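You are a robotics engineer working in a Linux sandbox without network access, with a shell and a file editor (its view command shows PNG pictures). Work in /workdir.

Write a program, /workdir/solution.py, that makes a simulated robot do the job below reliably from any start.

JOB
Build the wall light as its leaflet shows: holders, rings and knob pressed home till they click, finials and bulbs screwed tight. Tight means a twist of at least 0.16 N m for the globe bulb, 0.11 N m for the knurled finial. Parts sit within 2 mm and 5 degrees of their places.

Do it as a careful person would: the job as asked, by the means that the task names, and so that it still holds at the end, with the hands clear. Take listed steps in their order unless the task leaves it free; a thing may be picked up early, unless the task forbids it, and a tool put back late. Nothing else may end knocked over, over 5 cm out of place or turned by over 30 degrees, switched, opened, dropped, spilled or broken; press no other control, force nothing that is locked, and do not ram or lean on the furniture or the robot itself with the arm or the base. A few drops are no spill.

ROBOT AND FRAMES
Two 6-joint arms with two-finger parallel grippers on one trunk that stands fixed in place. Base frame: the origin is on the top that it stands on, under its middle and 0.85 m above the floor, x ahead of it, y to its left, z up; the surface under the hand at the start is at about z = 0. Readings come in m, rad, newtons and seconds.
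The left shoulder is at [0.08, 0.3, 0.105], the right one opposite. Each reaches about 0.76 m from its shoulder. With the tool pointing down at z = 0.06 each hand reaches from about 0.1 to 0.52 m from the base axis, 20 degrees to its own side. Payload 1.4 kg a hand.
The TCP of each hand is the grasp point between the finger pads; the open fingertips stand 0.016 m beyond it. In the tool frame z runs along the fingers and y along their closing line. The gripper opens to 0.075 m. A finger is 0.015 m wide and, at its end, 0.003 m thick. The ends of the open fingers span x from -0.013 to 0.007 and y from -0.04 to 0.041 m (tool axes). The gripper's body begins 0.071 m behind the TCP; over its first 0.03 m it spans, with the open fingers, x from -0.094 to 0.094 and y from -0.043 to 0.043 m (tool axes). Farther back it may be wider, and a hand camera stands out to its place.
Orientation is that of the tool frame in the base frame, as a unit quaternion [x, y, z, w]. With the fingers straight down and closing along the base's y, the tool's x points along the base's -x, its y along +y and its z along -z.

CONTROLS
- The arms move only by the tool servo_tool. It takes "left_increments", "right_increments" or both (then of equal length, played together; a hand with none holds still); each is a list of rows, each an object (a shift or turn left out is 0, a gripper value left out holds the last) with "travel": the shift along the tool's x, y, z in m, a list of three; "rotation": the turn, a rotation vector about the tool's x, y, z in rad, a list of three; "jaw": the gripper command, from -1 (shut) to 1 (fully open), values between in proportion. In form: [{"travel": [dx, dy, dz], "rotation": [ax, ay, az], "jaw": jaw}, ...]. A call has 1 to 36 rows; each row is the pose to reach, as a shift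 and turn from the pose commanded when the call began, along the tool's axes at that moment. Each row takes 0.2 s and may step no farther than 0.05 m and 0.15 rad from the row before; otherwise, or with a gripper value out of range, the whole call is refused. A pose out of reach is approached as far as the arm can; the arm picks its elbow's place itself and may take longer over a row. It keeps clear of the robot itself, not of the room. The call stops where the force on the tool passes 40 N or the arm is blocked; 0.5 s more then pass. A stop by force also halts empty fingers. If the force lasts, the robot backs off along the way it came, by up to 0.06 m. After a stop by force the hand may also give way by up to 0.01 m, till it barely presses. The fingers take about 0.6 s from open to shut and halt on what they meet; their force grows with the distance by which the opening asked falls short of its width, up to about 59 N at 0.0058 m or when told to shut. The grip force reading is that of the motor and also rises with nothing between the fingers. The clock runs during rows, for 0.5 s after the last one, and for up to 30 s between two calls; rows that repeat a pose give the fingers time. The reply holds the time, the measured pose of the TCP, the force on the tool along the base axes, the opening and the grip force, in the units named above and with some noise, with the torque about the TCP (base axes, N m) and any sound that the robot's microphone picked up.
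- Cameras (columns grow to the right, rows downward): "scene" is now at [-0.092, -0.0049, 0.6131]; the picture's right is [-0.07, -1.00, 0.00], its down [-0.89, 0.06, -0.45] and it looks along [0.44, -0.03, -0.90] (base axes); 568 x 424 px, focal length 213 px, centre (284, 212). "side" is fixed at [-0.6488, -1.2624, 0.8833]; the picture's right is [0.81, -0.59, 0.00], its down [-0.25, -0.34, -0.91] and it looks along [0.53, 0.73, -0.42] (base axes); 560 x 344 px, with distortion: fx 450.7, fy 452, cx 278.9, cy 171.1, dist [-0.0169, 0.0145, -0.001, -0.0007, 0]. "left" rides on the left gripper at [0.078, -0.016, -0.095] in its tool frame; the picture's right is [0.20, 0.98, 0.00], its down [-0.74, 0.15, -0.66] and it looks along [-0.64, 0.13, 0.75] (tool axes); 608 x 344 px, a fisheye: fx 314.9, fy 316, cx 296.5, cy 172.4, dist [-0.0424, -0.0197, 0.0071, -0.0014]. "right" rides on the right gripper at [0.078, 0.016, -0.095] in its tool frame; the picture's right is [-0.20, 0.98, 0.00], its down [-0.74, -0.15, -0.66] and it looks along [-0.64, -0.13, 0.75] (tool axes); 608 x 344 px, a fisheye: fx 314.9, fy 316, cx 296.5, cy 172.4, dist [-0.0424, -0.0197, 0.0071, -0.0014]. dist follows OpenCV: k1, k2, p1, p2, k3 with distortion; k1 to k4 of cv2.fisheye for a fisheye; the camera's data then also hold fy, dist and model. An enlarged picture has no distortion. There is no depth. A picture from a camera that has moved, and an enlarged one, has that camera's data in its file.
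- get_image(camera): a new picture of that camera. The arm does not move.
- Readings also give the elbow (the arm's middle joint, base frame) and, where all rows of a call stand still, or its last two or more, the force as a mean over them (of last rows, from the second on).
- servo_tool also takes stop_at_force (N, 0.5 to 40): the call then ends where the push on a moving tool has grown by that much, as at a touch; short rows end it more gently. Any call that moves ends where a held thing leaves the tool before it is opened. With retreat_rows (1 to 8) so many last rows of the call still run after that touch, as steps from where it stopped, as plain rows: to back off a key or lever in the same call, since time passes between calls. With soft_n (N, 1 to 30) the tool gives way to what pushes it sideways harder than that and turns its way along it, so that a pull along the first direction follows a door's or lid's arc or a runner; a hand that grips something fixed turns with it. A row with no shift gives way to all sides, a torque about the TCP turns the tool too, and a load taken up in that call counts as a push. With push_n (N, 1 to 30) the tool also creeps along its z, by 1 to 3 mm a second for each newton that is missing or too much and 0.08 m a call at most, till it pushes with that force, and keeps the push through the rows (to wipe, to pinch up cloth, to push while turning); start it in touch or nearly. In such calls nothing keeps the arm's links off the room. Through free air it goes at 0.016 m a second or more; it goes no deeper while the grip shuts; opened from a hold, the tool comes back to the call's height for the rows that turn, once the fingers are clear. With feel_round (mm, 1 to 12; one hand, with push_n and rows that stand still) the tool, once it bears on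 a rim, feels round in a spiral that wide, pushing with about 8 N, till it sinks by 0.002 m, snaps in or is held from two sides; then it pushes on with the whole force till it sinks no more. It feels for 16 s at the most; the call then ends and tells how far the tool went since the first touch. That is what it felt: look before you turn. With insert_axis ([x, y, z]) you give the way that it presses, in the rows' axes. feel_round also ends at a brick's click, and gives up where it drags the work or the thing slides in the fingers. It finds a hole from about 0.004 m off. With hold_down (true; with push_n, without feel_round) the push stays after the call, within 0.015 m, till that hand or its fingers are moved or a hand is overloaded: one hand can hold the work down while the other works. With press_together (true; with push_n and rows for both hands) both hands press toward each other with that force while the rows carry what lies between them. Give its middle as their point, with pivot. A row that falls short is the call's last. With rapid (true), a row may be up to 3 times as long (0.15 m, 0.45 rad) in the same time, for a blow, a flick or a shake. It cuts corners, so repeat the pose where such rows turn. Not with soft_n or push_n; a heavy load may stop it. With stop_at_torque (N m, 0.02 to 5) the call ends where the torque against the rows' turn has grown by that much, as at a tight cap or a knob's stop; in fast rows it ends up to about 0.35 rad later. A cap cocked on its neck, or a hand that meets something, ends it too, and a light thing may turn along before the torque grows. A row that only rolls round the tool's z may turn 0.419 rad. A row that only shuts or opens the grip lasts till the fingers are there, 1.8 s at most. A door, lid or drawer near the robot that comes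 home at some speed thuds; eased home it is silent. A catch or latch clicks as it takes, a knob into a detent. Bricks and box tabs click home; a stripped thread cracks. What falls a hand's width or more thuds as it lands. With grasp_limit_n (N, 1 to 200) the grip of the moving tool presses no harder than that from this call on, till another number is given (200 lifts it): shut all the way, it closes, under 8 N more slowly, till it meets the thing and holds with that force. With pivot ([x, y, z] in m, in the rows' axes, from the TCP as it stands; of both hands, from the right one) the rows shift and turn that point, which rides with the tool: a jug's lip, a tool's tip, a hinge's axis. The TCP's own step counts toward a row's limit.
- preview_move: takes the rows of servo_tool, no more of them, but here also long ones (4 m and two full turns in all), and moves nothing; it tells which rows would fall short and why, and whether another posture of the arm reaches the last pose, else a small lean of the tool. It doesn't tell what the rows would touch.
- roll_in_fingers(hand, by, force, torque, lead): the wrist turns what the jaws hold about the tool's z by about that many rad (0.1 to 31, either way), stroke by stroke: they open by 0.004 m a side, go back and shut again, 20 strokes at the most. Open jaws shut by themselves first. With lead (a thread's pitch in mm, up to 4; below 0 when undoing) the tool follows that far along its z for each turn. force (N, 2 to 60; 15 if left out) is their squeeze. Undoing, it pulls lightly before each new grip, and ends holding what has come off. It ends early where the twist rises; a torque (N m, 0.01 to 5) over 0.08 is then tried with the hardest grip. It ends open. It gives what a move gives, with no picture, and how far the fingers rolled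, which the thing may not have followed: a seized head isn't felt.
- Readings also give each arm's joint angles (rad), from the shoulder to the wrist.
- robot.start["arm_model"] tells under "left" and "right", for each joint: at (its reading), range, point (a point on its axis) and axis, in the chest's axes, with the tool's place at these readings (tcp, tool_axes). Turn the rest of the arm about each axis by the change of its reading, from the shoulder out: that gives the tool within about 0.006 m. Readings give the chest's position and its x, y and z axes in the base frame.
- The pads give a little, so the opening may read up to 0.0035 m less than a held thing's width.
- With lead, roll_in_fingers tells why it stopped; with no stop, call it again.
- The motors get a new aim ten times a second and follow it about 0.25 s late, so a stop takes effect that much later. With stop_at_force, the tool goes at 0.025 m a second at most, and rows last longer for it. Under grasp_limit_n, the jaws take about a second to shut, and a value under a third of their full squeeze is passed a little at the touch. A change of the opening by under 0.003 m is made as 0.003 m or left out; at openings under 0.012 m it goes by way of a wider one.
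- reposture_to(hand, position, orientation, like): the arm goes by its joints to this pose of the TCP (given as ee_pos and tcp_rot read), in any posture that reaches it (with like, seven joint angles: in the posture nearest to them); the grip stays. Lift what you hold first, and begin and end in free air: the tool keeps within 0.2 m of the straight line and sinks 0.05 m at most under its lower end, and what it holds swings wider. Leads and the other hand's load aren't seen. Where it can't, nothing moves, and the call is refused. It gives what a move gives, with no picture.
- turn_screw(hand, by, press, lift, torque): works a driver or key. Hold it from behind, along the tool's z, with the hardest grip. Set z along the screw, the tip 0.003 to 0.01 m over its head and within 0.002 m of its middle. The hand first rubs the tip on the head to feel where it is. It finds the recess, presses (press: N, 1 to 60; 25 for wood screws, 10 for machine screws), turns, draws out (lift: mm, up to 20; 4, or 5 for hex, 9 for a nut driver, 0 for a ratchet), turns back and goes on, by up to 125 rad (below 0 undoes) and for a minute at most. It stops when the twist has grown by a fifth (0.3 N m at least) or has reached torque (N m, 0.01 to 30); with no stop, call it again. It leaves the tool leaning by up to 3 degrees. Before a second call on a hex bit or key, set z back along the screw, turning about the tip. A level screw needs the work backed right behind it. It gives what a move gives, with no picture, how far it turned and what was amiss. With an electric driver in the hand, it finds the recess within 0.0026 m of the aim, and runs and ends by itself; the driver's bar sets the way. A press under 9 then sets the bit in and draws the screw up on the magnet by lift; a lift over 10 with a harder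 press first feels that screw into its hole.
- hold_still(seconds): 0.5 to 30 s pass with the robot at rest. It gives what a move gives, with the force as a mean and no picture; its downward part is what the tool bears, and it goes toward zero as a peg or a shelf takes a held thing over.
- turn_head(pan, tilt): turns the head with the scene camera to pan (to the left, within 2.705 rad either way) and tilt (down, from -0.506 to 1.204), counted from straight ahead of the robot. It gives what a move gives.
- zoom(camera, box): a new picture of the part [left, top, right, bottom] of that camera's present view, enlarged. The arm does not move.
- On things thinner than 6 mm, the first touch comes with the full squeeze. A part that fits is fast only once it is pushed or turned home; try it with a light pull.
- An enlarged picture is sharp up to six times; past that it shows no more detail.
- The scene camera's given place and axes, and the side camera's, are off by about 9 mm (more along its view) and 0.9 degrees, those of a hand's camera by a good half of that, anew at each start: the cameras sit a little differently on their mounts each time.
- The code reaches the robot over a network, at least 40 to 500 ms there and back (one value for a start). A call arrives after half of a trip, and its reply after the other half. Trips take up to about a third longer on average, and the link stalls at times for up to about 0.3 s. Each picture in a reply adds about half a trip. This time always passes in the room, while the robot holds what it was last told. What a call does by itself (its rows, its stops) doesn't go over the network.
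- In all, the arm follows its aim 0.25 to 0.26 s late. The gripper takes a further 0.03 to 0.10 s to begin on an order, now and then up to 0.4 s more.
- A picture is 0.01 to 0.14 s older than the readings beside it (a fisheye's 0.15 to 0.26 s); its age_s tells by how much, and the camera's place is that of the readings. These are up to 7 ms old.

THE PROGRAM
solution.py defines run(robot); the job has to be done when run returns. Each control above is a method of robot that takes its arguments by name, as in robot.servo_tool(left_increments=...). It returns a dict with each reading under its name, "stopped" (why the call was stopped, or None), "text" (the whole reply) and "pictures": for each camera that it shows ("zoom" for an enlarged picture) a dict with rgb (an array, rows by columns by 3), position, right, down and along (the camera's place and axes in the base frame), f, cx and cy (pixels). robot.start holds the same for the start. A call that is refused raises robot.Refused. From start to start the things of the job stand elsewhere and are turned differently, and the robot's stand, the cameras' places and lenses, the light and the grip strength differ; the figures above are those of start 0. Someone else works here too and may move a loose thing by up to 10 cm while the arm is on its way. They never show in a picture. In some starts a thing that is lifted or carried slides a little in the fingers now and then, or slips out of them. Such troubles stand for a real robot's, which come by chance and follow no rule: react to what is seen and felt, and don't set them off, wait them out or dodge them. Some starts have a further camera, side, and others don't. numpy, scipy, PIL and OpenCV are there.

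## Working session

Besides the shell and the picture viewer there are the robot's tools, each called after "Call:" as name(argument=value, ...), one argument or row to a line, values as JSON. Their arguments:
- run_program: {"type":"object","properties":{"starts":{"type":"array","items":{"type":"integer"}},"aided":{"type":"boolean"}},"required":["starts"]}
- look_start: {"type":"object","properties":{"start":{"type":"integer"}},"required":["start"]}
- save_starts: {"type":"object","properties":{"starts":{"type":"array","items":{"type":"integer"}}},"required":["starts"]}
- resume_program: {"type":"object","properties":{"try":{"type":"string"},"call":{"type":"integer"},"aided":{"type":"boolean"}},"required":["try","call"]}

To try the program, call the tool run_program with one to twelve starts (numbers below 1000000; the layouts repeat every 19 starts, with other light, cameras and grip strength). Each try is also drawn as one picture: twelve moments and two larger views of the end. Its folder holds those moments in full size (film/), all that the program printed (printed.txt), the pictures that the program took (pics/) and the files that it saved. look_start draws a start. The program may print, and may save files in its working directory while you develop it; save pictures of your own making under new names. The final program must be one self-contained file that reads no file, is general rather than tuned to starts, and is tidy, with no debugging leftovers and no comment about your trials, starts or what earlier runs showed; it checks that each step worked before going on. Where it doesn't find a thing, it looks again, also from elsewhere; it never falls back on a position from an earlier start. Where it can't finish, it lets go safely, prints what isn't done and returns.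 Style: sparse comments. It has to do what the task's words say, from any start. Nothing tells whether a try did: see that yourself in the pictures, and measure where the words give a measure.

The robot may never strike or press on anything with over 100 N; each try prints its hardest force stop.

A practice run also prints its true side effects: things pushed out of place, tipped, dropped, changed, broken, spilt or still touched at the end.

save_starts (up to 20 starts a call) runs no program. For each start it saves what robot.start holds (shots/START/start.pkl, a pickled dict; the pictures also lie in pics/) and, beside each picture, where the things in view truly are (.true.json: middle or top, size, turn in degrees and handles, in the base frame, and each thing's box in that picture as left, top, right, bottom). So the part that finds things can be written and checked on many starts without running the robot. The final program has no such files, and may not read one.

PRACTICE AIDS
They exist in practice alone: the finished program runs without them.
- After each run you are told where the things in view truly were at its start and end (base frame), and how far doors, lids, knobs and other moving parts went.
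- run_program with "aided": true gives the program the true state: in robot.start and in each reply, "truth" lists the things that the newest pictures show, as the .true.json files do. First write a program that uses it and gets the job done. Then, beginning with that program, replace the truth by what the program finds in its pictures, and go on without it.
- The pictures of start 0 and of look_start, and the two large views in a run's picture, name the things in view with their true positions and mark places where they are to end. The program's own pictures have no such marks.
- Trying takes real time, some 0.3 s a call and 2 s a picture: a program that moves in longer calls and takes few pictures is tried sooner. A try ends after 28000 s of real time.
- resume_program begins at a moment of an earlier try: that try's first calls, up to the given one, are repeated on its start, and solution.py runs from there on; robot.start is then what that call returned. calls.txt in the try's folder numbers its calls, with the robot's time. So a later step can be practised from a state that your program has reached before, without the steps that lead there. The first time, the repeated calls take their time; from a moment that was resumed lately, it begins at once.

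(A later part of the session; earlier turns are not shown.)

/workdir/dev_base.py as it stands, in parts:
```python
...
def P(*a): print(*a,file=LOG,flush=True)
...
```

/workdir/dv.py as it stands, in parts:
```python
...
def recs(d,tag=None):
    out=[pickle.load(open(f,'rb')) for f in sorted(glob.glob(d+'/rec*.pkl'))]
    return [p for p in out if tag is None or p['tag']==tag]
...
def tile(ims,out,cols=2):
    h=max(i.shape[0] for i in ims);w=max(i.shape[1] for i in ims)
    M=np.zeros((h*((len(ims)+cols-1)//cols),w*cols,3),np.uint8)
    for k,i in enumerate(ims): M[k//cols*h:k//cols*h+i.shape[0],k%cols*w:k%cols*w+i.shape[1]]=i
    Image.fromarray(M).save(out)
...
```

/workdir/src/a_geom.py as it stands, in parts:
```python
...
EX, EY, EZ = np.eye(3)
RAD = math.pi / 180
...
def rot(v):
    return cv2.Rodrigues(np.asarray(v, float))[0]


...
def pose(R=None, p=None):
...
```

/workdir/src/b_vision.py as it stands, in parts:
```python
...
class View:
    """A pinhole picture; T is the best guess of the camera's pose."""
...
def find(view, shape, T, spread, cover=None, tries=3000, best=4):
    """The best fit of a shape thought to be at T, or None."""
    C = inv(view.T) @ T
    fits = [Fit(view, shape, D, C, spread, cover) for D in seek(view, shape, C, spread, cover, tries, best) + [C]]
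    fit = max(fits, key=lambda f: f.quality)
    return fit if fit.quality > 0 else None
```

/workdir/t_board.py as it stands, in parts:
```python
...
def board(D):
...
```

```bash
cd /workdir && cat dev_base.py exp.py dv.py ba.py t_board.py t_fing.py t_cal3.py mont.py show.py; ls runs tmp; ls runs/008_start0 | head -20
```

```text
# early experiment helpers (appended after src/a_geom.py)
import pickle, time
LOG=open('log.txt','w')
def P(*a): print(*a,file=LOG,flush=True)
np.set_printoptions(precision=4,suppress=True,linewidth=200)
def cam_pose(p): 
    R=np.c_[p['right'],p['down'],p['along']]; u,_,v=np.linalg.svd(R)
    return pose(u@v,p['position'])
def fish(p,d):
    r=math.hypot(d[0],d[1]); th=math.atan2(r,d[2]); k=p['dist']
    s=th*(1+k[0]*th**2+k[1]*th**4+k[2]*th**6+k[3]*th**8)/max(r,1e-9)
    return p['f']*s*d[0]+p['cx'],p['fy']*s*d[1]+p['cy']
class Arm:
    def __init__(s,robot,name):
        s.robot,s.name=robot,name
        st=robot.start
        s.chain=Chain(st['arm_model'][name],vec(*st['chest position']))
        s.take(st); s.cmd=s.read.copy(); s.lens=st['pictures'][name]
        s.eye=inv(s.read)@cam_pose(s.lens)
    def take(s,r):
        s.r=r
        s.q=np.array(r[s.name+'_joint angles'])[s.chain.used]
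        s.read=pose(Rotation.from_quat(r[s.name+'_tcp_rot']).as_matrix(),r[s.name+'_ee_pos'])
    def play(s,poses,jaw=None,**k):
        for i in range(0,len(poses),36):
            rows=[]
            for T in poses[i:i+36]:
                v=untwist(inv(s.cmd)@T); row={'travel':v[:3].tolist(),'rotation':v[3:].tolist()}
                if jaw is not None: row['jaw']=jaw
                rows.append(row)
            r=s.robot.servo_tool(**{s.name+'_increments':rows},**k)
            s.take(r); s.cmd=poses[min(i+35,len(poses)-1)].copy()
            if r['stopped']:
                P('STOP',r['stopped']); s.cmd=s.read.copy(); break
        return r
    def line(s,T,step=0.03,**k):
        v=untwist(inv(s.cmd)@T); n=max(1,math.ceil(max(norm(v[:3])/step,norm(v[3:])/0.14)))
        return s.play([blend(s.cmd,T,(i+1)/n) for i in range(n)],**k)
    def go(s,T,**k):
        q0,q1=s.chain.ik(s.cmd),s.chain.ik(T)
        assert s.chain.margin(q1)>0,(q1,T)
        fine=[s.chain.fk(q0+(q1-q0)*t) for t in np.linspace(0,1,200)]
        out=[];last=s.cmd
        for i,F in enumerate(fine):
            v=untwist(inv(last)@F)
            if norm(v[:3])>0.035 or norm(v[3:])>0.12 or i==199: out.append(F); last=F
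        return s.play(out,**k)
    def zoom(s,point,half,tag=''):
        C=s.read@s.eye; d=apply(inv(C),point); u,v=fish(s.lens,d)
        h=half/norm(d)*315
        u=min(max(u,3),605); v=min(max(v,2),342)
        hu=min(h,u,608-u); hv=min(h*0.7,v,344-v)
        return snap(s.robot,s.name,[u-hu,v-hv,u+hu,v+hv],tag,s)
REC=[]
def snap(robot,cam,box,tag='',arm=None):
    r=robot.zoom(camera=cam,box=[int(round(b)) for b in box]) if box else robot.get_image(camera=cam)
    p=dict(list(r['pictures'].values())[0]); p.update(cam=cam,tag=tag,box=box,truth=r.get('truth'))
    if arm: p.update(q=arm.q,read=arm.read,cmd=arm.cmd,opening=arm.r[arm.name+'_opening'],r={k:v for k,v in arm.r.items() if k not in('truth','text','pictures')})
    REC.append(p); pickle.dump(p,open('rec%03d.pkl'%(len(REC)-1),'wb'))
    return p
def truth(robot,name): return [t for t in robot.start['truth'] if t['name']==name]
def tiles(robot,sc,y0,cols,tag,arms):
    C=cam_pose(sc)
    for j in cols:
        for x0,x1 in ((0.0,0.27),(0.23,0.5)):
            ya,yb=y0-0.55+j*0.275-0.02,y0-0.55+(j+1)*0.275+0.02
            d=apply(inv(C),[(x,y,0.01) for x in(x0,x1) for y in(ya,yb)]); uv=sc['f']*d[:,:2]/d[:,2:]+(sc['cx'],sc['cy'])
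            lo=np.clip(uv.min(0),0,(560,416)); hi=np.clip(uv.max(0),8,(568,424))
            p=snap(robot,'scene',[*lo,*hi],tag,arms[0])
def run(robot):
    L,R=Arm(robot,'left'),Arm(robot,'right')
    sc=robot.start['pictures']['scene']
    y0=truth(robot,'cover plate')[0]['centre'][1]-0.29
    park=lambda A,j:A.go(A.chain.fk(vec(j,-0.1,1.55,1.3,math.pi/2,0)))
    for A in (L,R): park(A,A.q[0])
    park(R,-1.3); park(L,1.3)
    tiles(robot,sc,y0,(2,3),'surveyA',(L,R))
    park(L,-1.6)
    tiles(robot,sc,y0,(0,1,2),'surveyB',(L,R))
    for A in (L,R):
        park(A,0.6)
        for j in (-0.7,0.1,1):
            A.play([A.cmd]*2,jaw=j); snap(robot,A.name,[160,70,430,240],'fingers',A)
        park(A,-1.3)
    if not CALIB: return
    b=truth(robot,'light backboard')[0]; c=vec(*b['centre'])
    rng=np.random.default_rng(1)
    hull=np.array([(x,y,z) for x,z in((.006,.016),(-.094,-.06),(.1,-.1)) for y in(-.06,.06)])
    def safe(A,q):
        pts=apply(A.chain.fk(q),hull)
        return (pts[:,2]>np.where(pts[:,0]>0.43,0.26,0.12)).all() and pts[:,0].max()<0.52 and pts[:,0].min()>0.03 and np.linalg.norm((pts-A.chain.base)[:,:2],axis=1).min()>0.1
    for A in (L,R):
        n=0; park(A,0)
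        for tries in range(60000):
            q=rng.uniform([-1.0,-0.5,0.4,-0.3,0.5,-1.95],[1.5,1.3,2.4,1.48,2.65,1.95]); T=A.chain.fk(q)
            d=apply(inv(T@A.eye),c); u,v=fish(A.lens,d)
            if not(170<u<430 and 20<v<105 and d[2]>0 and norm(d)<0.42 and (T@A.eye)[2,3]>0.6*norm(d)): continue
            if not all(safe(A,A.q+(q-A.q)*t) for t in np.linspace(0.1,1,10)): continue
            A.go(T); A.zoom(c,0.13,'board'); n+=1
            if n>=(36 if A is L else 16): break
        park(A,A.q[0]); park(A,-1.3)
# offline helpers
import glob,pickle,sys,os,time
for _f in sorted(glob.glob('/workdir/src/[ab]_*.py')): exec(open(_f).read())
from PIL import Image
np.set_printoptions(precision=4,suppress=True,linewidth=200)
def recs(d,tag=None):
    out=[pickle.load(open(f,'rb')) for f in sorted(glob.glob(d+'/rec*.pkl'))]
    return [p for p in out if tag is None or p['tag']==tag]
def draw(view,shape,C,k=2,img=None,col=(0,255,255)):
    im=cv2.resize(view.rgb,None,fx=k,fy=k,interpolation=cv2.INTER_CUBIC) if img is None else img
    for u in Trace(view,shape,C).uv: cv2.circle(im,tuple(np.round(((u+.5)*k-.5)*8).astype(int)),7,col,-1,cv2.LINE_AA,3)
    return im
def tile(ims,out,cols=2):
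    h=max(i.shape[0] for i in ims);w=max(i.shape[1] for i in ims)
    M=np.zeros((h*((len(ims)+cols-1)//cols),w*cols,3),np.uint8)
    for k,i in enumerate(ims): M[k//cols*h:k//cols*h+i.shape[0],k%cols*w:k%cols*w+i.shape[1]]=i
    Image.fromarray(M).save(out)
def gn(view,shape,C,sched=(10,6,4,3,2,2),prior=None):
    for reach in sched:
        tr=Trace(view,shape,C); o,g=tr.search(reach); J=tr.slopes(C); w0=np.clip(g/0.1,0,1)*(g>0.03); d=np.zeros(6)
        for it in range(4):
            w=w0/(1+((o-J@d)/(reach*0.35))**2)
            d=np.linalg.solve(J.T@(J*w[:,None])+np.diag([1e3]*3+[30]*3),J.T@(w*o))
        C=C@twist(d)
    return C,np.mean((np.abs(o-J@d)<1)&(g>0.03))
exec(open('dv.py').read())
def bundle(make,D,free,items,rounds=((6,)*3+(4,)*3+(2.5,)*4),prior=None,verbose=True):
    """items: dicts with view, C. Refines dims in D and all poses. Model points matched by nearest neighbour."""
    from scipy.spatial import cKDTree
    D=dict(D)
    for reach in rounds:
        base=make(D); pert=[make({**D,k:D[k]+2e-6}) for k in free]
        H=np.eye(len(free))*1e4; b=np.zeros(len(free)); keep=[]; qs=[]
        for it in items:
            v,C=it['view'],it['C']; tr=Trace(v,base,C,it.get('cover'))
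            if len(tr.points)<10: keep.append(None); continue
            o,g=tr.search(reach); J=tr.slopes(C); eye=inv(C)[:3,3]
            K=[]
            for s in pert:
                sol=s.solids; s.solids=[]; pts=s.edges(eye)[0]; s.solids=sol
                dist,j=cKDTree(pts).query(tr.points); dp=(pts[j]-tr.points)/2e-6; dp[dist>2e-5]=0
                K.append((J[:,:3]*dp).sum(1))
            K=np.array(K).T
            w=np.clip((g-.03)/.1,0,1)/(1+(o/(.35*reach))**2)**2
            A=J.T@(J*w[:,None])+np.diag([1e2]*3+[1]*3); Bm=J.T@(K*w[:,None]); a=J.T@(w*o)
            if 'hold' in it: A=A+it['hold']
            Ai=np.linalg.inv(A)
            H+=K.T@(K*w[:,None])-Bm.T@Ai@Bm; b+=K.T@(w*o)-Bm.T@Ai@a
            keep.append((Ai,Bm,a)); it['q']=np.mean((abs(o)<1.2)&(g>.05)); qs.append(it['q'])
        d=np.linalg.solve(H,b)
        for k,x in zip(free,d): D[k]+=x
        for it,kk in zip(items,keep):
            if kk: it['C']=it['C']@twist(kk[0]@(kk[2]-kk[1]@d))
    if verbose: print('q %.2f'%np.mean(qs),{k:round(D[k]*1000,2) for k in D})
    return D
exec(open('dv.py').read())
D=dict(hx=.135,hy=.05,zt=.016,bx=.117,by=.025,bo=.016,bz=.037,wall=.002,so=.016,si=.013,sz=.029,pitch=.08,ro=.008,ri=.005,rz=.018,ky=-.03,kr=.013,kz=.018)
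def board(D):
    s=Shape(); g=type('o',(),D)
    s.block((-g.hx,-g.hy,0),(g.hx,g.hy,g.zt)); 
    s.oblong(g.hx,g.hy,g.zt,-GREEN,trim=.006); s.oblong(g.hx,g.hy,0,-GREEN,trim=.006)
    s.oblong(g.bx,g.by,g.bz,BLUE,g.bo); s.oblong(g.bx-g.wall,g.by-g.wall,g.bz,-BLUE,g.bo); s.oblong(g.bx,g.by,g.zt,BLUE,g.bo)
    for k in(-1,1):
        s.block((-g.bx,g.bo+k*(g.by-g.wall/2)-g.wall/2,0),(g.bx,g.bo+k*(g.by-g.wall/2)+g.wall/2,g.bz))
        s.block((k*(g.bx-g.wall/2)-g.wall/2,g.bo-g.by,0),(k*(g.bx-g.wall/2)+g.wall/2,g.bo+g.by,g.bz))
    for k in(-1,0,1):
        at=(k*g.pitch,g.bo)
        s.circle(g.so,g.sz,-GREY,at).circle(g.si,g.sz,GREY,at).circle(g.ro,g.rz,WARM,at,32).circle(g.ri,g.rz,-WARM,at,24).tube(g.si,g.so,0,g.sz,at)
    s.circle(g.kr,g.kz,GREEN,(0,g.ky))
    return s
if __name__=='__main__':
    rs=recs('runs/006_start0','board'); B=pose(rot(EZ*-78*RAD),(0.351,-0.002,0))
    ims=[]
    for i in (1,8,13,19):
        v=View(rs[i]); C=inv(v.T)@B; im=draw(v,board(D),C,1,col=(255,0,255))
        C,q=gn(v,board(D),C,(30,20,15,10,6,4,3,2,2)); print(q,untwist(v.T@C@inv(B)))
        ims.append(cv2.resize(draw(v,board(D),C,1,im),None,fx=1.4,fy=1.4))
    tile(ims,'tmp/a.png')
exec(open('ba.py').read())
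F=dict(ax=.004,ay=.0,az=.016,tw=.0025,kx=.0065,ky=.0065,kz=-.012,ox=.007,oy=.020,ix=.007,iy=.002,cx=-.010,cy=0.,cz=.015,dx=-.05,dy=.002)
def fingers(F,gap):
    g=type('o',(),F); s=Shape()
    for k in(-1,1):
        p=lambda x,y,z:(x,k*(y+gap/2),z)
        s.line(p(g.ax,g.ay+g.tw,g.az-.001),p(g.kx,g.ky,g.kz),-k*EY,-GREY,.0011)
        s.line(p(g.kx,g.ky,g.kz),p(g.ox,g.oy,-.04),-k*EY,-GREY,.0011)
        s.line(p(g.ax,g.ay,g.az-.001),p(g.ix,g.iy,-.04),k*EY,-GREY,.0013,side=-1)
        s.line(p(g.ax-.001,g.ay,g.az),p(g.cx,g.cy,g.cz),k*EY,-GREY,.0011,side=1)
        s.line(p(g.cx,g.cy,g.cz),p(g.dx,g.dy,-.03),k*EY,-GREY,.002,side=1)
        s.line(p(g.ax,g.ay+.0005,g.az),p(g.ax,g.ay+g.tw-.0005,g.az),-EZ,-GREY,.0003)
    return s
EYE={'left':np.array([[0.2022,-0.7385,-0.6433,0.0786],[0.9794,0.1524,0.1328,-0.0158],[0,-0.6568,0.754,-0.0951],[0,0,0,1]]),'right':np.array([[-0.2038,-0.7388,-0.6424,0.0785],[0.979,-0.1534,-0.1341,0.0162],[0.0006,-0.6562,0.7546,-0.0949],[0,0,0,1]])}
if __name__=='__main__':
    its=[]
    for d in sorted(glob.glob('runs/008*')):
        for p in recs(d,'fingers'):
            v=View(p); v.T=EYE[p['cam']]
            f=find(v,fingers(F,p['opening']),np.eye(4),np.diag([.004]*3+[.008]*3))
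            its.append(dict(view=v,C=f.C,gap=p['opening'],q=f.quality,cam=p['cam'],d=d))
    print(np.round([i['q'] for i in its],2))
    pickle.dump([{k:v for k,v in i.items() if k!='view'} for i in its],open('tmp/fing.pkl','wb'))
    tile([draw(i['view'],fingers(F,i['gap']),i['C'],1) for i in its[:6]],'tmp/a.png',3)
exec(open('dv.py').read())
from scipy.optimize import least_squares
out=pickle.load(open('tmp/bf2.pkl','rb'))
st=pickle.load(open('shots/0/start.pkl','rb'))
def grav(c,q):
    sh,el,wr,ce,T=c.frames(q); o=heading(-c.side*q[0]); l=heading(math.pi/2-c.side*q[0])
    hand=apply(T,(-0.044,0,-0.11)); ms=[((sh+el)/2,1.2),((el+wr)/2,1.0),((wr+ce)/2,0.75),(hand,0.8)]
    tq=lambda p,a,mm: sum(cross(x-p,-EZ*9.8*m)@a for x,m in mm)
    a5=c.side*cross(unit(ce-wr),l)
    return vec(0,tq(sh,l,ms),tq(el,l,ms[1:]),tq(wr,l,ms[2:]),tq(ce,a5,ms[3:]),0)
for d in ('006_start0','006_start19','006_start2'):
  for h in ('left',):
    O=[o for o in out if o['d']==d and o['p']['cam']==h]
    c=Chain(st['arm_model'][h],vec(*st['chest position']))
    E=[inv(c.fk(o['p']['q']))@o['told'] for o in O]
    eye=E[0]@twist(np.mean([untwist(inv(E[0])@e) for e in E],0))
    prev=np.array(st['arm_model'][h]['at'])[c.used]
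    for o in O:
        o['qq']=c.ik(o['told']@inv(eye)); o['dir']=np.clip((o['qq']-prev)/0.03,-1,1); prev=o['qq']; o['g']=grav(c,o['qq']); o['lag']=c.ik(o['p']['cmd'])-o['qq']
    qm=np.mean([o['qq'] for o in O],0)
    for terms in ([],['dir'],['g'],['lag'],['q'],['dir','g'],['dir','g','q'],['dir','g','sg']):
      def res(x):
        r=[]
        for o in O:
            q=o['qq']+x[:6]
            for k,t in enumerate(terms): q=q+x[15+6*k:21+6*k]*{'dir':o['dir'],'g':o['g'],'lag':o['lag']*10,'q':o['qq']-qm,'sg':np.tanh(o['g']/.05)}[t]
            T=c.fk(q)@twist(x[6:12])@eye@o['C']
            e=untwist(inv(o['B']@twist([x[12],x[13],0,0,0,x[14]]))@T); r+=list(e*[1e3,1e3,1e3,200,200,200]*3)
        return np.r_[r,x[:6]/.1,x[6:9]/.01,x[9:12]/.02,x[12:14]/.0005,x[14]/.005,x[15:]/.03]
      s=least_squares(res,np.zeros(15+6*len(terms))); e=s.fun[:6*len(O)].reshape(-1,6)/3/[1,1,1,200*RAD,200*RAD,200*RAD]
      print(d,terms,'rms',np.round(e.std(0),2),[np.round(s.x[15+6*k:21+6*k]*1e3,1).tolist() for k in range(len(terms))], np.round(s.x[6:9]*1e3,1))
    print('lag',np.std([o['lag'] for o in O],0),np.mean([o['lag'] for o in O],0))
import sys
from PIL import Image, ImageDraw
def mont(files,out,cols=2,scale=1.0,label=True):
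    ims=[Image.open(f).convert('RGB') for f in files]
    ims=[i.resize((int(i.width*scale),int(i.height*scale)),Image.LANCZOS) if scale!=1 else i for i in ims]
    w=max(i.width for i in ims);h=max(i.height for i in ims)
    rows=(len(ims)+cols-1)//cols
    M=Image.new('RGB',(w*cols,h*rows))
    d=ImageDraw.Draw(M)
    for k,i in enumerate(ims):
        M.paste(i,(k%cols*w,k//cols*h))
        if label: d.text((k%cols*w+3,k//cols*h+3),'/'.join(files[k].replace('/pics','').split('/')[-2:]),fill=(255,0,255))
    M.save(out)
if __name__=='__main__':
    mont(sys.argv[4:],sys.argv[1],int(sys.argv[2]),float(sys.argv[3]))
import json,glob,sys
for s in range(19):
    th={}
    for f in glob.glob(f'shots/{s}/pics/*.true.json'):
        for t in json.load(open(f))['things']:
            th[(t['name'],tuple(t['centre']))]=t
    print('--',s,[f.split('_')[-1][:-4] for f in glob.glob(f'shots/{s}/pics/*.png')])
    by={}
    for (n,c),t in sorted(th.items()):
        by.setdefault(n,[]).append('(%d,%d,%d y%d t%d)'%(c[0]*1000,c[1]*1000,c[2]*1000,t['yaw'],t['tilt']))
    print('; '.join(n.split()[-1]+' '+''.join(v) for n,v in by.items()))
runs:
002_start0
003_start0
004_start0
005_start0
006_start0
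006_start19
006_start2
007_start0
008_start0
008_start12
008_start15
008_start17
008_start2
008_start5
008_start9

tmp:
D.pkl
a.png
all0.png
all1.png
b.png
bf.pkl
bf2.pkl
fing.pkl
calls.txt
film
film.png
log.txt
pics
printed.txt
rec000.pkl
rec001.pkl
rec002.pkl
rec003.pkl
rec004.pkl
rec005.pkl
rec006.pkl
rec007.pkl
rec008.pkl
rec009.pkl
rec010.pkl
rec011.pkl
rec012.pkl
rec013.pkl
```

View /workdir/start0/pics/000_scene.png

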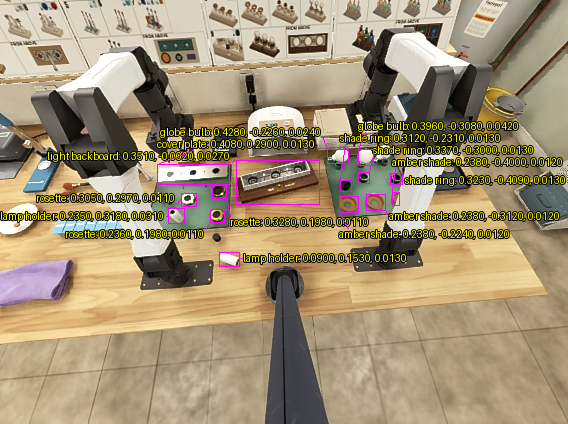

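```bash
cd /workdir && cat > t_v.py <<'EOF'
exec(open('dv.py').read())
d=sys.argv[1]
rs=[p for p in recs(d) if p['tag'].startswith('survey')]
print([(p['tag'],p['box'],round(p['f'])) for p in rs])
tile([p['rgb'] for p in rs],'tmp/a.png',3)
EOF
python3 t_v.py runs/008_start0; python3 show.py
```

```text
[('surveyA', [np.float64(170.05130728351534), np.float64(195.03410005513086), np.float64(287.1206875905333), np.float64(288.5768019187994)], 961), ('surveyA', [np.float64(182.14047583459813), np.float64(142.72328028296295), np.float64(281.5430749729834), np.float64(211.99705088312686)], 1210), ('surveyA', [np.float64(64.44891246642788), np.float64(200.2227374652252), np.float64(196.33300580148142), np.float64(296.412983220187)], 916), ('surveyA', [np.float64(92.91770301914642), np.float64(146.67100662170543), np.float64(203.20196593641862), np.float64(217.6248285524603)], 1100), ('surveyB', [np.float64(351.2212777900543), np.float64(185.03463508980556), np.float64(482.1628445829522), np.float64(273.60086916849156)], 923), ('surveyB', [np.float64(338.44679896557864), np.float64(135.07951990448703), np.float64(448.3100665661871), np.float64(201.16773894332405)], 1100), ('surveyB', [np.float64(268.592379834081), np.float64(189.97294638151644), np.float64(386.0831692219526), np.float64(280.9762541696309)], 992), ('surveyB', [np.float64(266.1983136356467), np.float64(138.86035244993488), np.float64(365.97720828657987), np.float64(206.5131707947794)], 1210), ('surveyB', [np.float64(170.05130728351534), np.float64(195.03410005513086), np.float64(287.1206875905333), np.float64(288.5768019187994)], 961), ('surveyB', [np.float64(182.14047583459813), np.float64(142.72328028296295), np.float64(281.5430749729834), np.float64(211.99705088312686)], 1210)]
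-- 0 ['scene', 'left', 'right', 'side']
shade (238,-400,12 y-90 t0)(238,-312,12 y-90 t0)(238,-224,12 y-90 t0); plate (408,290,13 y-90 t0); bulb (396,-308,42 y-90 t0)(428,-226,24 y28 t71); holder (90,153,13 y66 t90)(158,361,13 y125 t90)(235,318,31 y-90 t0); backboard (351,-2,27 y-78 t0); rosette (236,198,11 y-114 t0)(305,297,11 y105 t0)(328,198,11 y145 t0); ring (312,-231,13 y-163 t0)(323,-409,13 y26 t0)(337,-300,13 y-175 t0)
-- 1 ['scene', 'left', 'right', 'side']
shade (238,-100,12 y-90 t0)(238,-12,12 y-90 t0)(238,76,12 y-90 t0); plate (408,590,13 y-90 t0); bulb (418,-12,30 y14 t94)(421,88,25 y95 t74); holder (60,608,13 y-165 t90)(136,461,13 y-38 t90)(175,675,12 y-175 t90); backboard (291,291,27 y20 t0); rosette (293,651,11 y57 t0)(305,505,11 y-90 t0)(305,583,11 y-90 t0); ring (304,69,13 y-25 t0)(313,-106,13 y127 t0)(318,-4,13 y-90 t0)
-- 2 ['scene', 'left', 'right', 'side']
shade (235,-298,12 y-90 t0)(235,-210,12 y-90 t0)(235,-122,12 y-90 t0); plate (408,390,13 y-90 t0); bulb (424,-232,24 y0 t71)(429,-147,25 y-22 t72); holder (133,402,12 y-39 t90)(144,504,13 y-127 t90)(228,416,18 y-167 t90); backboard (273,103,27 y-51 t0); rosette (289,380,11 y10 t0)(305,305,11 y-90 t0)(305,461,11 y-90 t0); ring (300,-260,13 y-143 t0)(300,-174,13 y8 t0)(327,-98,13 y94 t0)
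-- 3 ['scene', 'left', 'right', 'side']
shade (238,-100,12 y-90 t0)(238,-12,12 y-90 t0)(238,76,12 y-90 t0); plate (408,590,13 y-90 t0); bulb (396,-8,42 y-90 t0)(397,102,30 y79 t91); holder (105,454,12 y166 t90)(118,500,12 y39 t90)(234,490,17 y-49 t90); backboard (278,305,27 y25 t0); rosette (238,616,11 y-106 t0)(305,583,11 y-90 t0)(305,661,11 y-90 t0); ring (318,76,13 y-90 t0)(329,-28,13 y74 t0)(340,27,13 y88 t0)
-- 4 ['scene', 'left', 'right', 'side']
shade (238,-100,12 y-90 t0)(238,-12,12 y-90 t0)(238,76,12 y-90 t0); plate (408,590,13 y-90 t0); bulb (354,49,24 y160 t71)(365,111,24 y-166 t70); holder (95,599,13 y-38 t90)(114,481,13 y-175 t90)(180,448,13 y-75 t90); backboard (294,285,27 y158 t0); rosette (305,505,11 y-90 t0)(305,583,11 y-90 t0)(305,661,11 y-90 t0); ring (309,-93,13 y-135 t0)(318,76,13 y-90 t0)(324,10,13 y-96 t0)
-- 5 ['scene', 'left', 'right', 'side']
shade (238,-200,12 y-90 t0)(238,-112,12 y-90 t0)(238,-24,12 y-90 t0); plate (408,490,13 y-90 t0); bulb (396,-108,42 y-90 t0)(396,-24,42 y-90 t0); holder (88,527,13 y-116 t90)(128,390,13 y-80 t90)(149,496,13 y176 t90); backboard (344,200,27 y-97 t0); rosette (273,575,11 y-16 t0)(305,405,11 y-90 t0)(305,483,11 y-90 t0); ring (318,-184,13 y-90 t0)(318,-24,13 y-90 t0)(333,-79,13 y8 t0)
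-- 6 ['scene', 'left', 'right', 'side']
shade (238,-100,12 y-90 t0)(238,-12,12 y-90 t0)(238,76,12 y-90 t0); plate (408,590,13 y-90 t0); bulb (395,100,30 y-44 t91)(421,23,24 y92 t71); holder (96,481,13 y56 t90)(139,641,13 y-126 t90)(155,712,13 y-87 t90); backboard (289,291,27 y8 t0); rosette (305,505,11 y-90 t0)(305,583,11 y-90 t0)(305,661,11 y-90 t0); ring (318,-84,13 y-90 t0)(332,-31,13 y104 t0)(332,25,13 y109 t0)
-- 7 ['scene', 'left', 'right', 'side']
shade (236,-88,12 y-92 t0)(239,0,12 y-92 t0)(241,88,12 y-92 t0); plate (408,590,13 y-90 t0); bulb (397,-1,42 y-92 t0)(429,74,24 y22 t71); holder (118,468,13 y164 t90)(125,602,13 y94 t90)(225,549,18 y52 t90); backboard (309,286,27 y-147 t0); rosette (278,485,11 y-133 t0)(305,583,11 y-90 t0)(338,660,11 y176 t0); ring (316,-75,13 y-92 t0)(319,5,13 y-92 t0)(321,85,13 y-92 t0)
-- 8 ['scene', 'left', 'right', 'side']
shade (238,-100,12 y-90 t0)(238,-12,12 y-90 t0)(238,76,12 y-90 t0); plate (408,590,13 y-90 t0); bulb (396,-8,42 y-90 t0)(396,76,42 y-90 t0); holder (59,606,13 y114 t90)(88,456,13 y165 t90)(225,542,18 y-171 t90); backboard (266,301,27 y123 t0); rosette (272,660,11 y154 t0)(305,505,11 y-90 t0)(305,583,11 y-90 t0); ring (318,-84,13 y-90 t0)(318,76,13 y-90 t0)(329,-32,13 y-6 t0)
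-- 9 ['scene', 'left', 'right', 'side']
shade (238,-200,12 y-90 t0)(238,-112,12 y-90 t0)(238,-24,12 y-90 t0); plate (408,490,13 y-90 t0); bulb (396,-108,42 y-90 t0)(452,115,20 y-104 t70); holder (82,476,13 y117 t90)(143,552,13 y112 t90)(218,498,17 y-11 t90); backboard (309,199,27 y12 t0); rosette (296,480,11 y35 t0)(305,405,11 y-90 t0)(305,561,11 y-90 t0); ring (302,0,13 y112 t0)(318,-184,13 y-90 t0)(331,-126,13 y44 t0)
-- 10 ['scene', 'left', 'right', 'side']
shade (238,-100,12 y-90 t0)(238,76,12 y-90 t0)(257,-11,12 y93 t0); plate (408,590,13 y-90 t0); bulb (396,-8,42 y-90 t0)(440,107,23 y63 t65); holder (124,533,13 y-54 t90)(148,458,13 y-126 t90)(177,632,13 y89 t90); backboard (319,288,27 y-92 t0); rosette (305,505,11 y-90 t0)(305,583,11 y-90 t0)(323,679,11 y16 t0); ring (318,-84,13 y-90 t0)(318,-4,13 y-90 t0)(325,66,13 y-43 t0)
-- 11 ['scene', 'left', 'right', 'side']
shade (238,-200,12 y-90 t0)(238,-24,12 y-90 t0)(243,-125,12 y-5 t0); plate (408,490,13 y-90 t0); bulb (377,-2,28 y-86 t87)(396,-108,42 y-90 t0); holder (77,599,13 y-41 t90)(106,531,13 y-166 t90)(235,518,31 y-90 t0); backboard (283,189,27 y37 t0); rosette (305,405,11 y-90 t0)(305,483,11 y-90 t0)(305,561,11 y-90 t0); ring (311,-118,13 y96 t0)(318,-184,13 y-90 t0)(318,-24,13 y-90 t0)
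-- 12 ['scene', 'left', 'right', 'side']
shade (238,-100,12 y-90 t0)(238,-12,12 y-90 t0)(238,76,12 y-90 t0); plate (408,590,13 y-90 t0); bulb (356,83,25 y146 t73)(423,-17,27 y77 t83); holder (73,531,13 y-28 t90)(174,561,12 y163 t90)(242,635,17 y57 t90); backboard (292,292,27 y54 t0); rosette (259,684,11 y-149 t0)(295,593,11 y-65 t0)(305,505,11 y-90 t0); ring (306,18,13 y9 t0)(316,77,13 y-88 t0)(323,-70,13 y147 t0)
-- 13 ['scene', 'left', 'right', 'side']
shade (238,-200,12 y-90 t0)(238,-112,12 y-90 t0)(238,-24,12 y-90 t0); plate (408,490,13 y-90 t0); bulb (396,-24,42 y-90 t0)(426,-112,24 y61 t71); holder (96,455,12 y166 t90)(137,550,13 y-144 t90)(230,573,18 y-51 t90); backboard (274,208,27 y159 t0); rosette (235,475,11 y-160 t0)(305,405,11 y-90 t0)(305,483,11 y-90 t0); ring (308,-91,13 y-10 t0)(310,-32,13 y-31 t0)(318,-184,13 y-90 t0)
-- 14 ['scene', 'left', 'right', 'side']
shade (245,-84,12 y-87 t0)(249,-172,12 y-87 t0)(253,-5,12 y10 t0); plate (408,490,13 y-90 t0); bulb (403,-73,42 y-87 t0)(412,37,24 y121 t71); holder (138,474,13 y100 t90)(147,547,13 y12 t90)(150,392,13 y-55 t90); backboard (309,187,27 y149 t0); rosette (292,408,11 y-168 t0)(305,561,11 y-90 t0)(317,486,11 y-63 t0); ring (317,-84,13 y-14 t0)(318,-157,13 y-135 t0)(321,7,13 y-87 t0)
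-- 15 ['scene', 'left', 'right', 'side']
shade (241,-156,12 y-88 t0)(245,-244,12 y-88 t0)(249,-332,12 y-88 t0); plate (408,340,13 y-90 t0); bulb (399,-149,42 y-88 t0)(403,-233,42 y-88 t0); holder (113,482,12 y-27 t90)(178,205,13 y-78 t90)(235,308,31 y-90 t0); backboard (310,53,27 y-8 t0); rosette (241,380,11 y59 t0)(280,249,11 y179 t0)(322,346,11 y104 t0); ring (330,-134,13 y32 t0)(345,-322,13 y137 t0)(345,-201,13 y-90 t0)
-- 16 ['scene', 'left', 'right', 'side']
shade (238,-100,12 y-90 t0)(238,-12,12 y-90 t0)(238,76,12 y-90 t0); plate (408,590,13 y-90 t0); bulb (396,76,42 y-90 t0)(434,-35,24 y-95 t69); holder (85,642,13 y18 t90)(103,478,13 y-54 t90)(135,550,13 y-156 t90); backboard (348,301,27 y-89 t0); rosette (304,486,11 y-48 t0)(305,583,11 y-90 t0)(321,688,11 y-47 t0); ring (317,100,13 y-45 t0)(331,-56,13 y39 t0)(336,11,13 y-12 t0)
-- 17 ['scene', 'left', 'right', 'side']
shade (238,-300,12 y-90 t0)(238,-212,12 y-90 t0)(238,-124,12 y-90 t0); plate (408,390,13 y-90 t0); bulb (396,-124,42 y-90 t0)(437,-221,24 y3 t67); holder (78,516,13 y8 t90)(82,436,12 y152 t90)(138,283,12 y-18 t90); backboard (308,86,27 y-60 t0); rosette (240,431,11 y117 t0)(326,290,11 y142 t0)(332,443,11 y-4 t0); ring (301,-190,13 y167 t0)(312,-309,13 y23 t0)(326,-133,13 y71 t0)
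-- 18 ['scene', 'left', 'right', 'side']
shade (237,-76,12 y-92 t0)(240,12,12 y-92 t0)(243,100,12 y-92 t0); plate (408,590,13 y-90 t0); bulb (398,11,42 y-92 t0)(401,95,42 y-92 t0); holder (69,669,13 y110 t90)(99,530,13 y52 t90)(166,593,13 y-95 t90); backboard (286,313,27 y-156 t0); rosette (305,505,11 y-90 t0)(305,583,11 y-90 t0)(305,661,11 y-90 t0); ring (306,-46,13 y-156 t0)(320,122,13 y-80 t0)(336,39,13 y116 t0)
```

View /workdir/tmp/a.png

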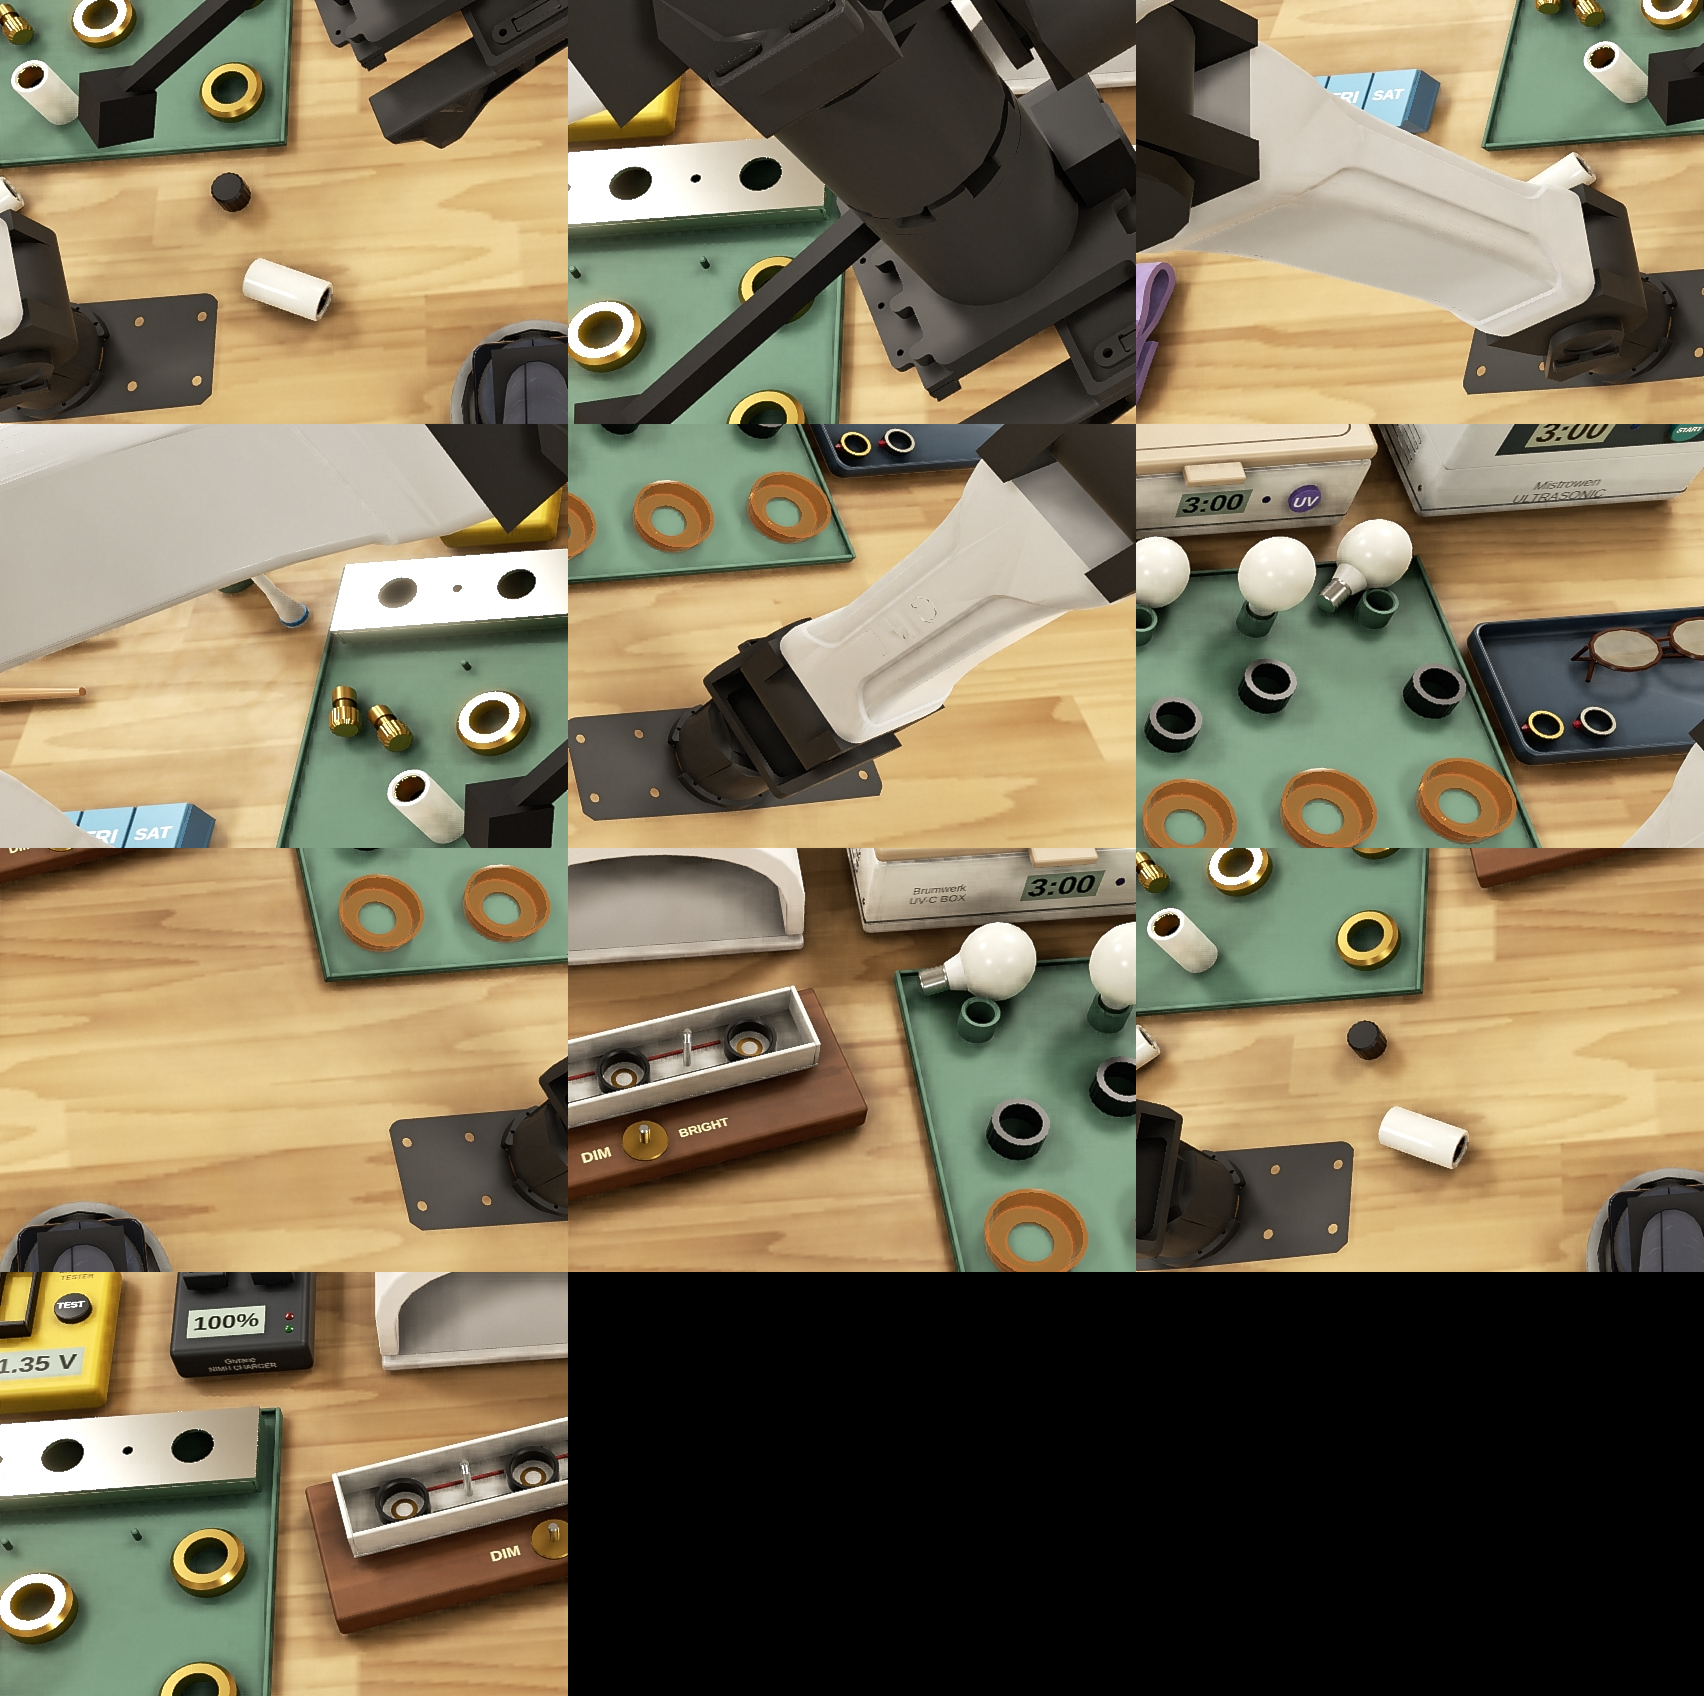

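```bash
cd /workdir && cat > t_b4.py <<'EOF'
exec(open('t_board.py').read().split("if __name__")[0])
from multiprocessing import Pool
D=pickle.load(open('tmp/D.pkl','rb')); print({k:round(v*1000,2) for k,v in D.items()})
def job(a):
    d,i=a; p=pickle.load(open(f'{d}/rec{i:03d}.pkl','rb'))
    if p['tag']!='board': return None
    b=BT[d]; B=pose(rot(EZ*b['yaw']*RAD),(b['centre'][0],b['centre'][1],0))
    v=View(p); f=find(v,board(D),B,np.diag([.018,.018,.012,.05,.05,.06]),tries=6000)
    return dict(d=d,i=i,cam=p['cam'],C=f.C if f else None,quality=f.quality if f else 0,info=f.info if f else None,told=v.told,q=p['q'],cmd=p['cmd'],read=p['read'],B=B,r=p['r'])
import json
BT={}
for d in sorted(glob.glob('runs/008*')):
    s=int(d.split('start')[1])
    for f in glob.glob(f'shots/{s}/pics/*.true.json'):
        for t in json.load(open(f))['things']:
            if t['name']=='light backboard': BT[d]=t
cv2.setNumThreads(1)
jobs=[(d,i) for d in BT for i in range(len(glob.glob(d+'/rec*.pkl')))]
with Pool(2) as P: out=[o for o in P.map(job,jobs) if o]
pickle.dump(out,open('tmp/bf8.pkl','wb'))
for d in BT:
    for h in('left','right'): print(d,h,np.round([o['quality'] for o in out if o['d']==d and o['cam']==h],1).tolist())
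EOF
OMP_NUM_THREADS=1 timeout 570 python3 t_b4.py
```

```text
{'hx': 135.0, 'hy': np.float64(50.05), 'zt': np.float64(15.52), 'bx': np.float64(116.36), 'by': np.float64(24.06), 'bo': np.float64(13.17), 'bz': np.float64(37.18), 'wall': np.float64(3.01), 'so': np.float64(16.18), 'si': np.float64(13.11), 'sz': np.float64(27.91), 'pitch': np.float64(80.21), 'ro': np.float64(7.79), 'ri': np.float64(5.09), 'rz': np.float64(18.76), 'ky': np.float64(-33.1), 'kr': np.float64(13.63), 'kz': np.float64(17.97)}
runs/008_start0 left [0.7, 0.7, 0.6, 0.9, 0.7, 0.7, 0.7, 0.7, 0.7, 0.7, 0.6, 0.7, 0.6, 0.7, 0.7, 0.7, 0.7, 0.6, 0.7, 0.7, 0.6, 0.6, 0.6, 0.7, 0.7, 0.9, 0.8, 0.7, 0.8, 0.8, 0.8, 0.9, 0.7, 0.8, 0.7, 0.7]
runs/008_start0 right [0.7, 0.8, 0.8, 0.7, 0.7, 0.7, 0.6, 0.7, 0.6, 0.7, 0.7, 0.8, 0.7, 0.6, 0.6, 0.6]
runs/008_start12 left [0.9, 0.8, 0.8, 0.9, 0.6, 0.8, 0.8, 0.9, 0.8, 0.9, 0.8, 0.9, 0.9, 0.7]
runs/008_start12 right [0.7, 0.7, 0.7, 0.7, 0.6, 0.6, 0.6, 0.7, 0.6, 0.6, 0.6, 0.7, 0.8, 0.6, 0.7, 0.8]
runs/008_start15 left [0.9, 0.7, 0.6, 0.7, 0.8, 0.7, 0.7, 0.7, 0.7, 0.8, 0.7, 0.7, 0.7, 0.8, 0.7, 0.9, 0.8, 0.8, 0.8, 0.7, 0.7, 0.8, 0.8, 0.8, 0.9, 0.7, 0.8, 0.8, 0.8, 0.7, 0.8, 0.8, 0.9, 0.7, 0.9, 0.7]
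runs/008_start15 right [0.6, 0.8, 0.6, 0.6, 0.7, 0.8, 0.5, 0.8, 0.6, 0.7, 0.8, 0.6, 0.7, 0.7, 0.6, 0.7]
runs/008_start17 left [0.7, 0.9, 0.9, 0.7, 0.7, 0.8, 0.8, 0.9, 0.7, 0.7, 0.7, 0.7, 0.7, 0.8, 0.9, 0.8, 0.7, 0.8, 0.7, 0.8, 0.9, 0.6, 1.0, 0.9, 0.9, 1.0, 0.8, 0.7, 0.9, 0.7, 0.8, 0.7, 0.9, 0.9, 0.8, 0.7]
runs/008_start17 right [0.7, 0.7, 0.6, 0.7, 0.7, 0.7, 0.9, 0.7, 0.6, 0.8, 0.7, 0.6, 0.6, 0.6, 0.6, 0.6]
runs/008_start2 left [0.8, 0.9, 1.0, 0.7, 0.9, 0.8, 0.7, 0.9, 0.7, 0.9, 0.8, 0.9, 0.8, 0.8, 0.9, 0.8, 0.8, 0.9, 0.9, 0.7, 0.9, 0.9, 0.8, 0.9, 0.9, 0.8, 0.8, 0.7, 0.7, 0.8, 0.8, 0.8, 0.8, 0.9, 0.9, 0.9]
runs/008_start2 right [0.7, 0.6, 0.7, 0.6, 0.7, 0.7, 0.7, 0.7, 0.6, 0.8, 0.7, 0.7, 0.6, 0.8, 0.7, 0.7]
runs/008_start5 left [0.9, 0.8, 0.9, 0.8, 0.8, 0.8, 0.9, 0.8, 0.9, 0.9, 0.6, 0.7, 0.8, 0.7, 0.7, 0.9, 0.6, 0.7, 0.8, 0.8, 0.8, 0.8, 0.9, 0.7, 0.8, 0.9, 0.8, 0.9, 1.0, 0.8, 0.8, 0.8, 0.7, 0.8, 0.8, 0.8]
runs/008_start5 right [0.7, 0.8, 0.6, 0.7, 0.9, 0.6, 0.7, 0.7, 0.7, 0.7, 0.6, 0.9, 0.8, 0.7, 0.6, 0.9]
runs/008_start9 left [0.7, 0.8, 0.8, 0.8, 0.9, 0.9, 0.8, 0.7, 0.7, 0.9, 0.8, 0.9, 0.7, 0.9, 0.8, 0.9, 0.9, 0.8, 0.8, 0.8, 0.9, 0.8, 0.8]
runs/008_start9 right [0.7, 0.6, 0.7, 0.6, 0.6, 0.8, 0.8, 0.7, 0.7, 0.6, 0.8, 0.7, 0.7, 0.6, 0.7, 0.7]
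```

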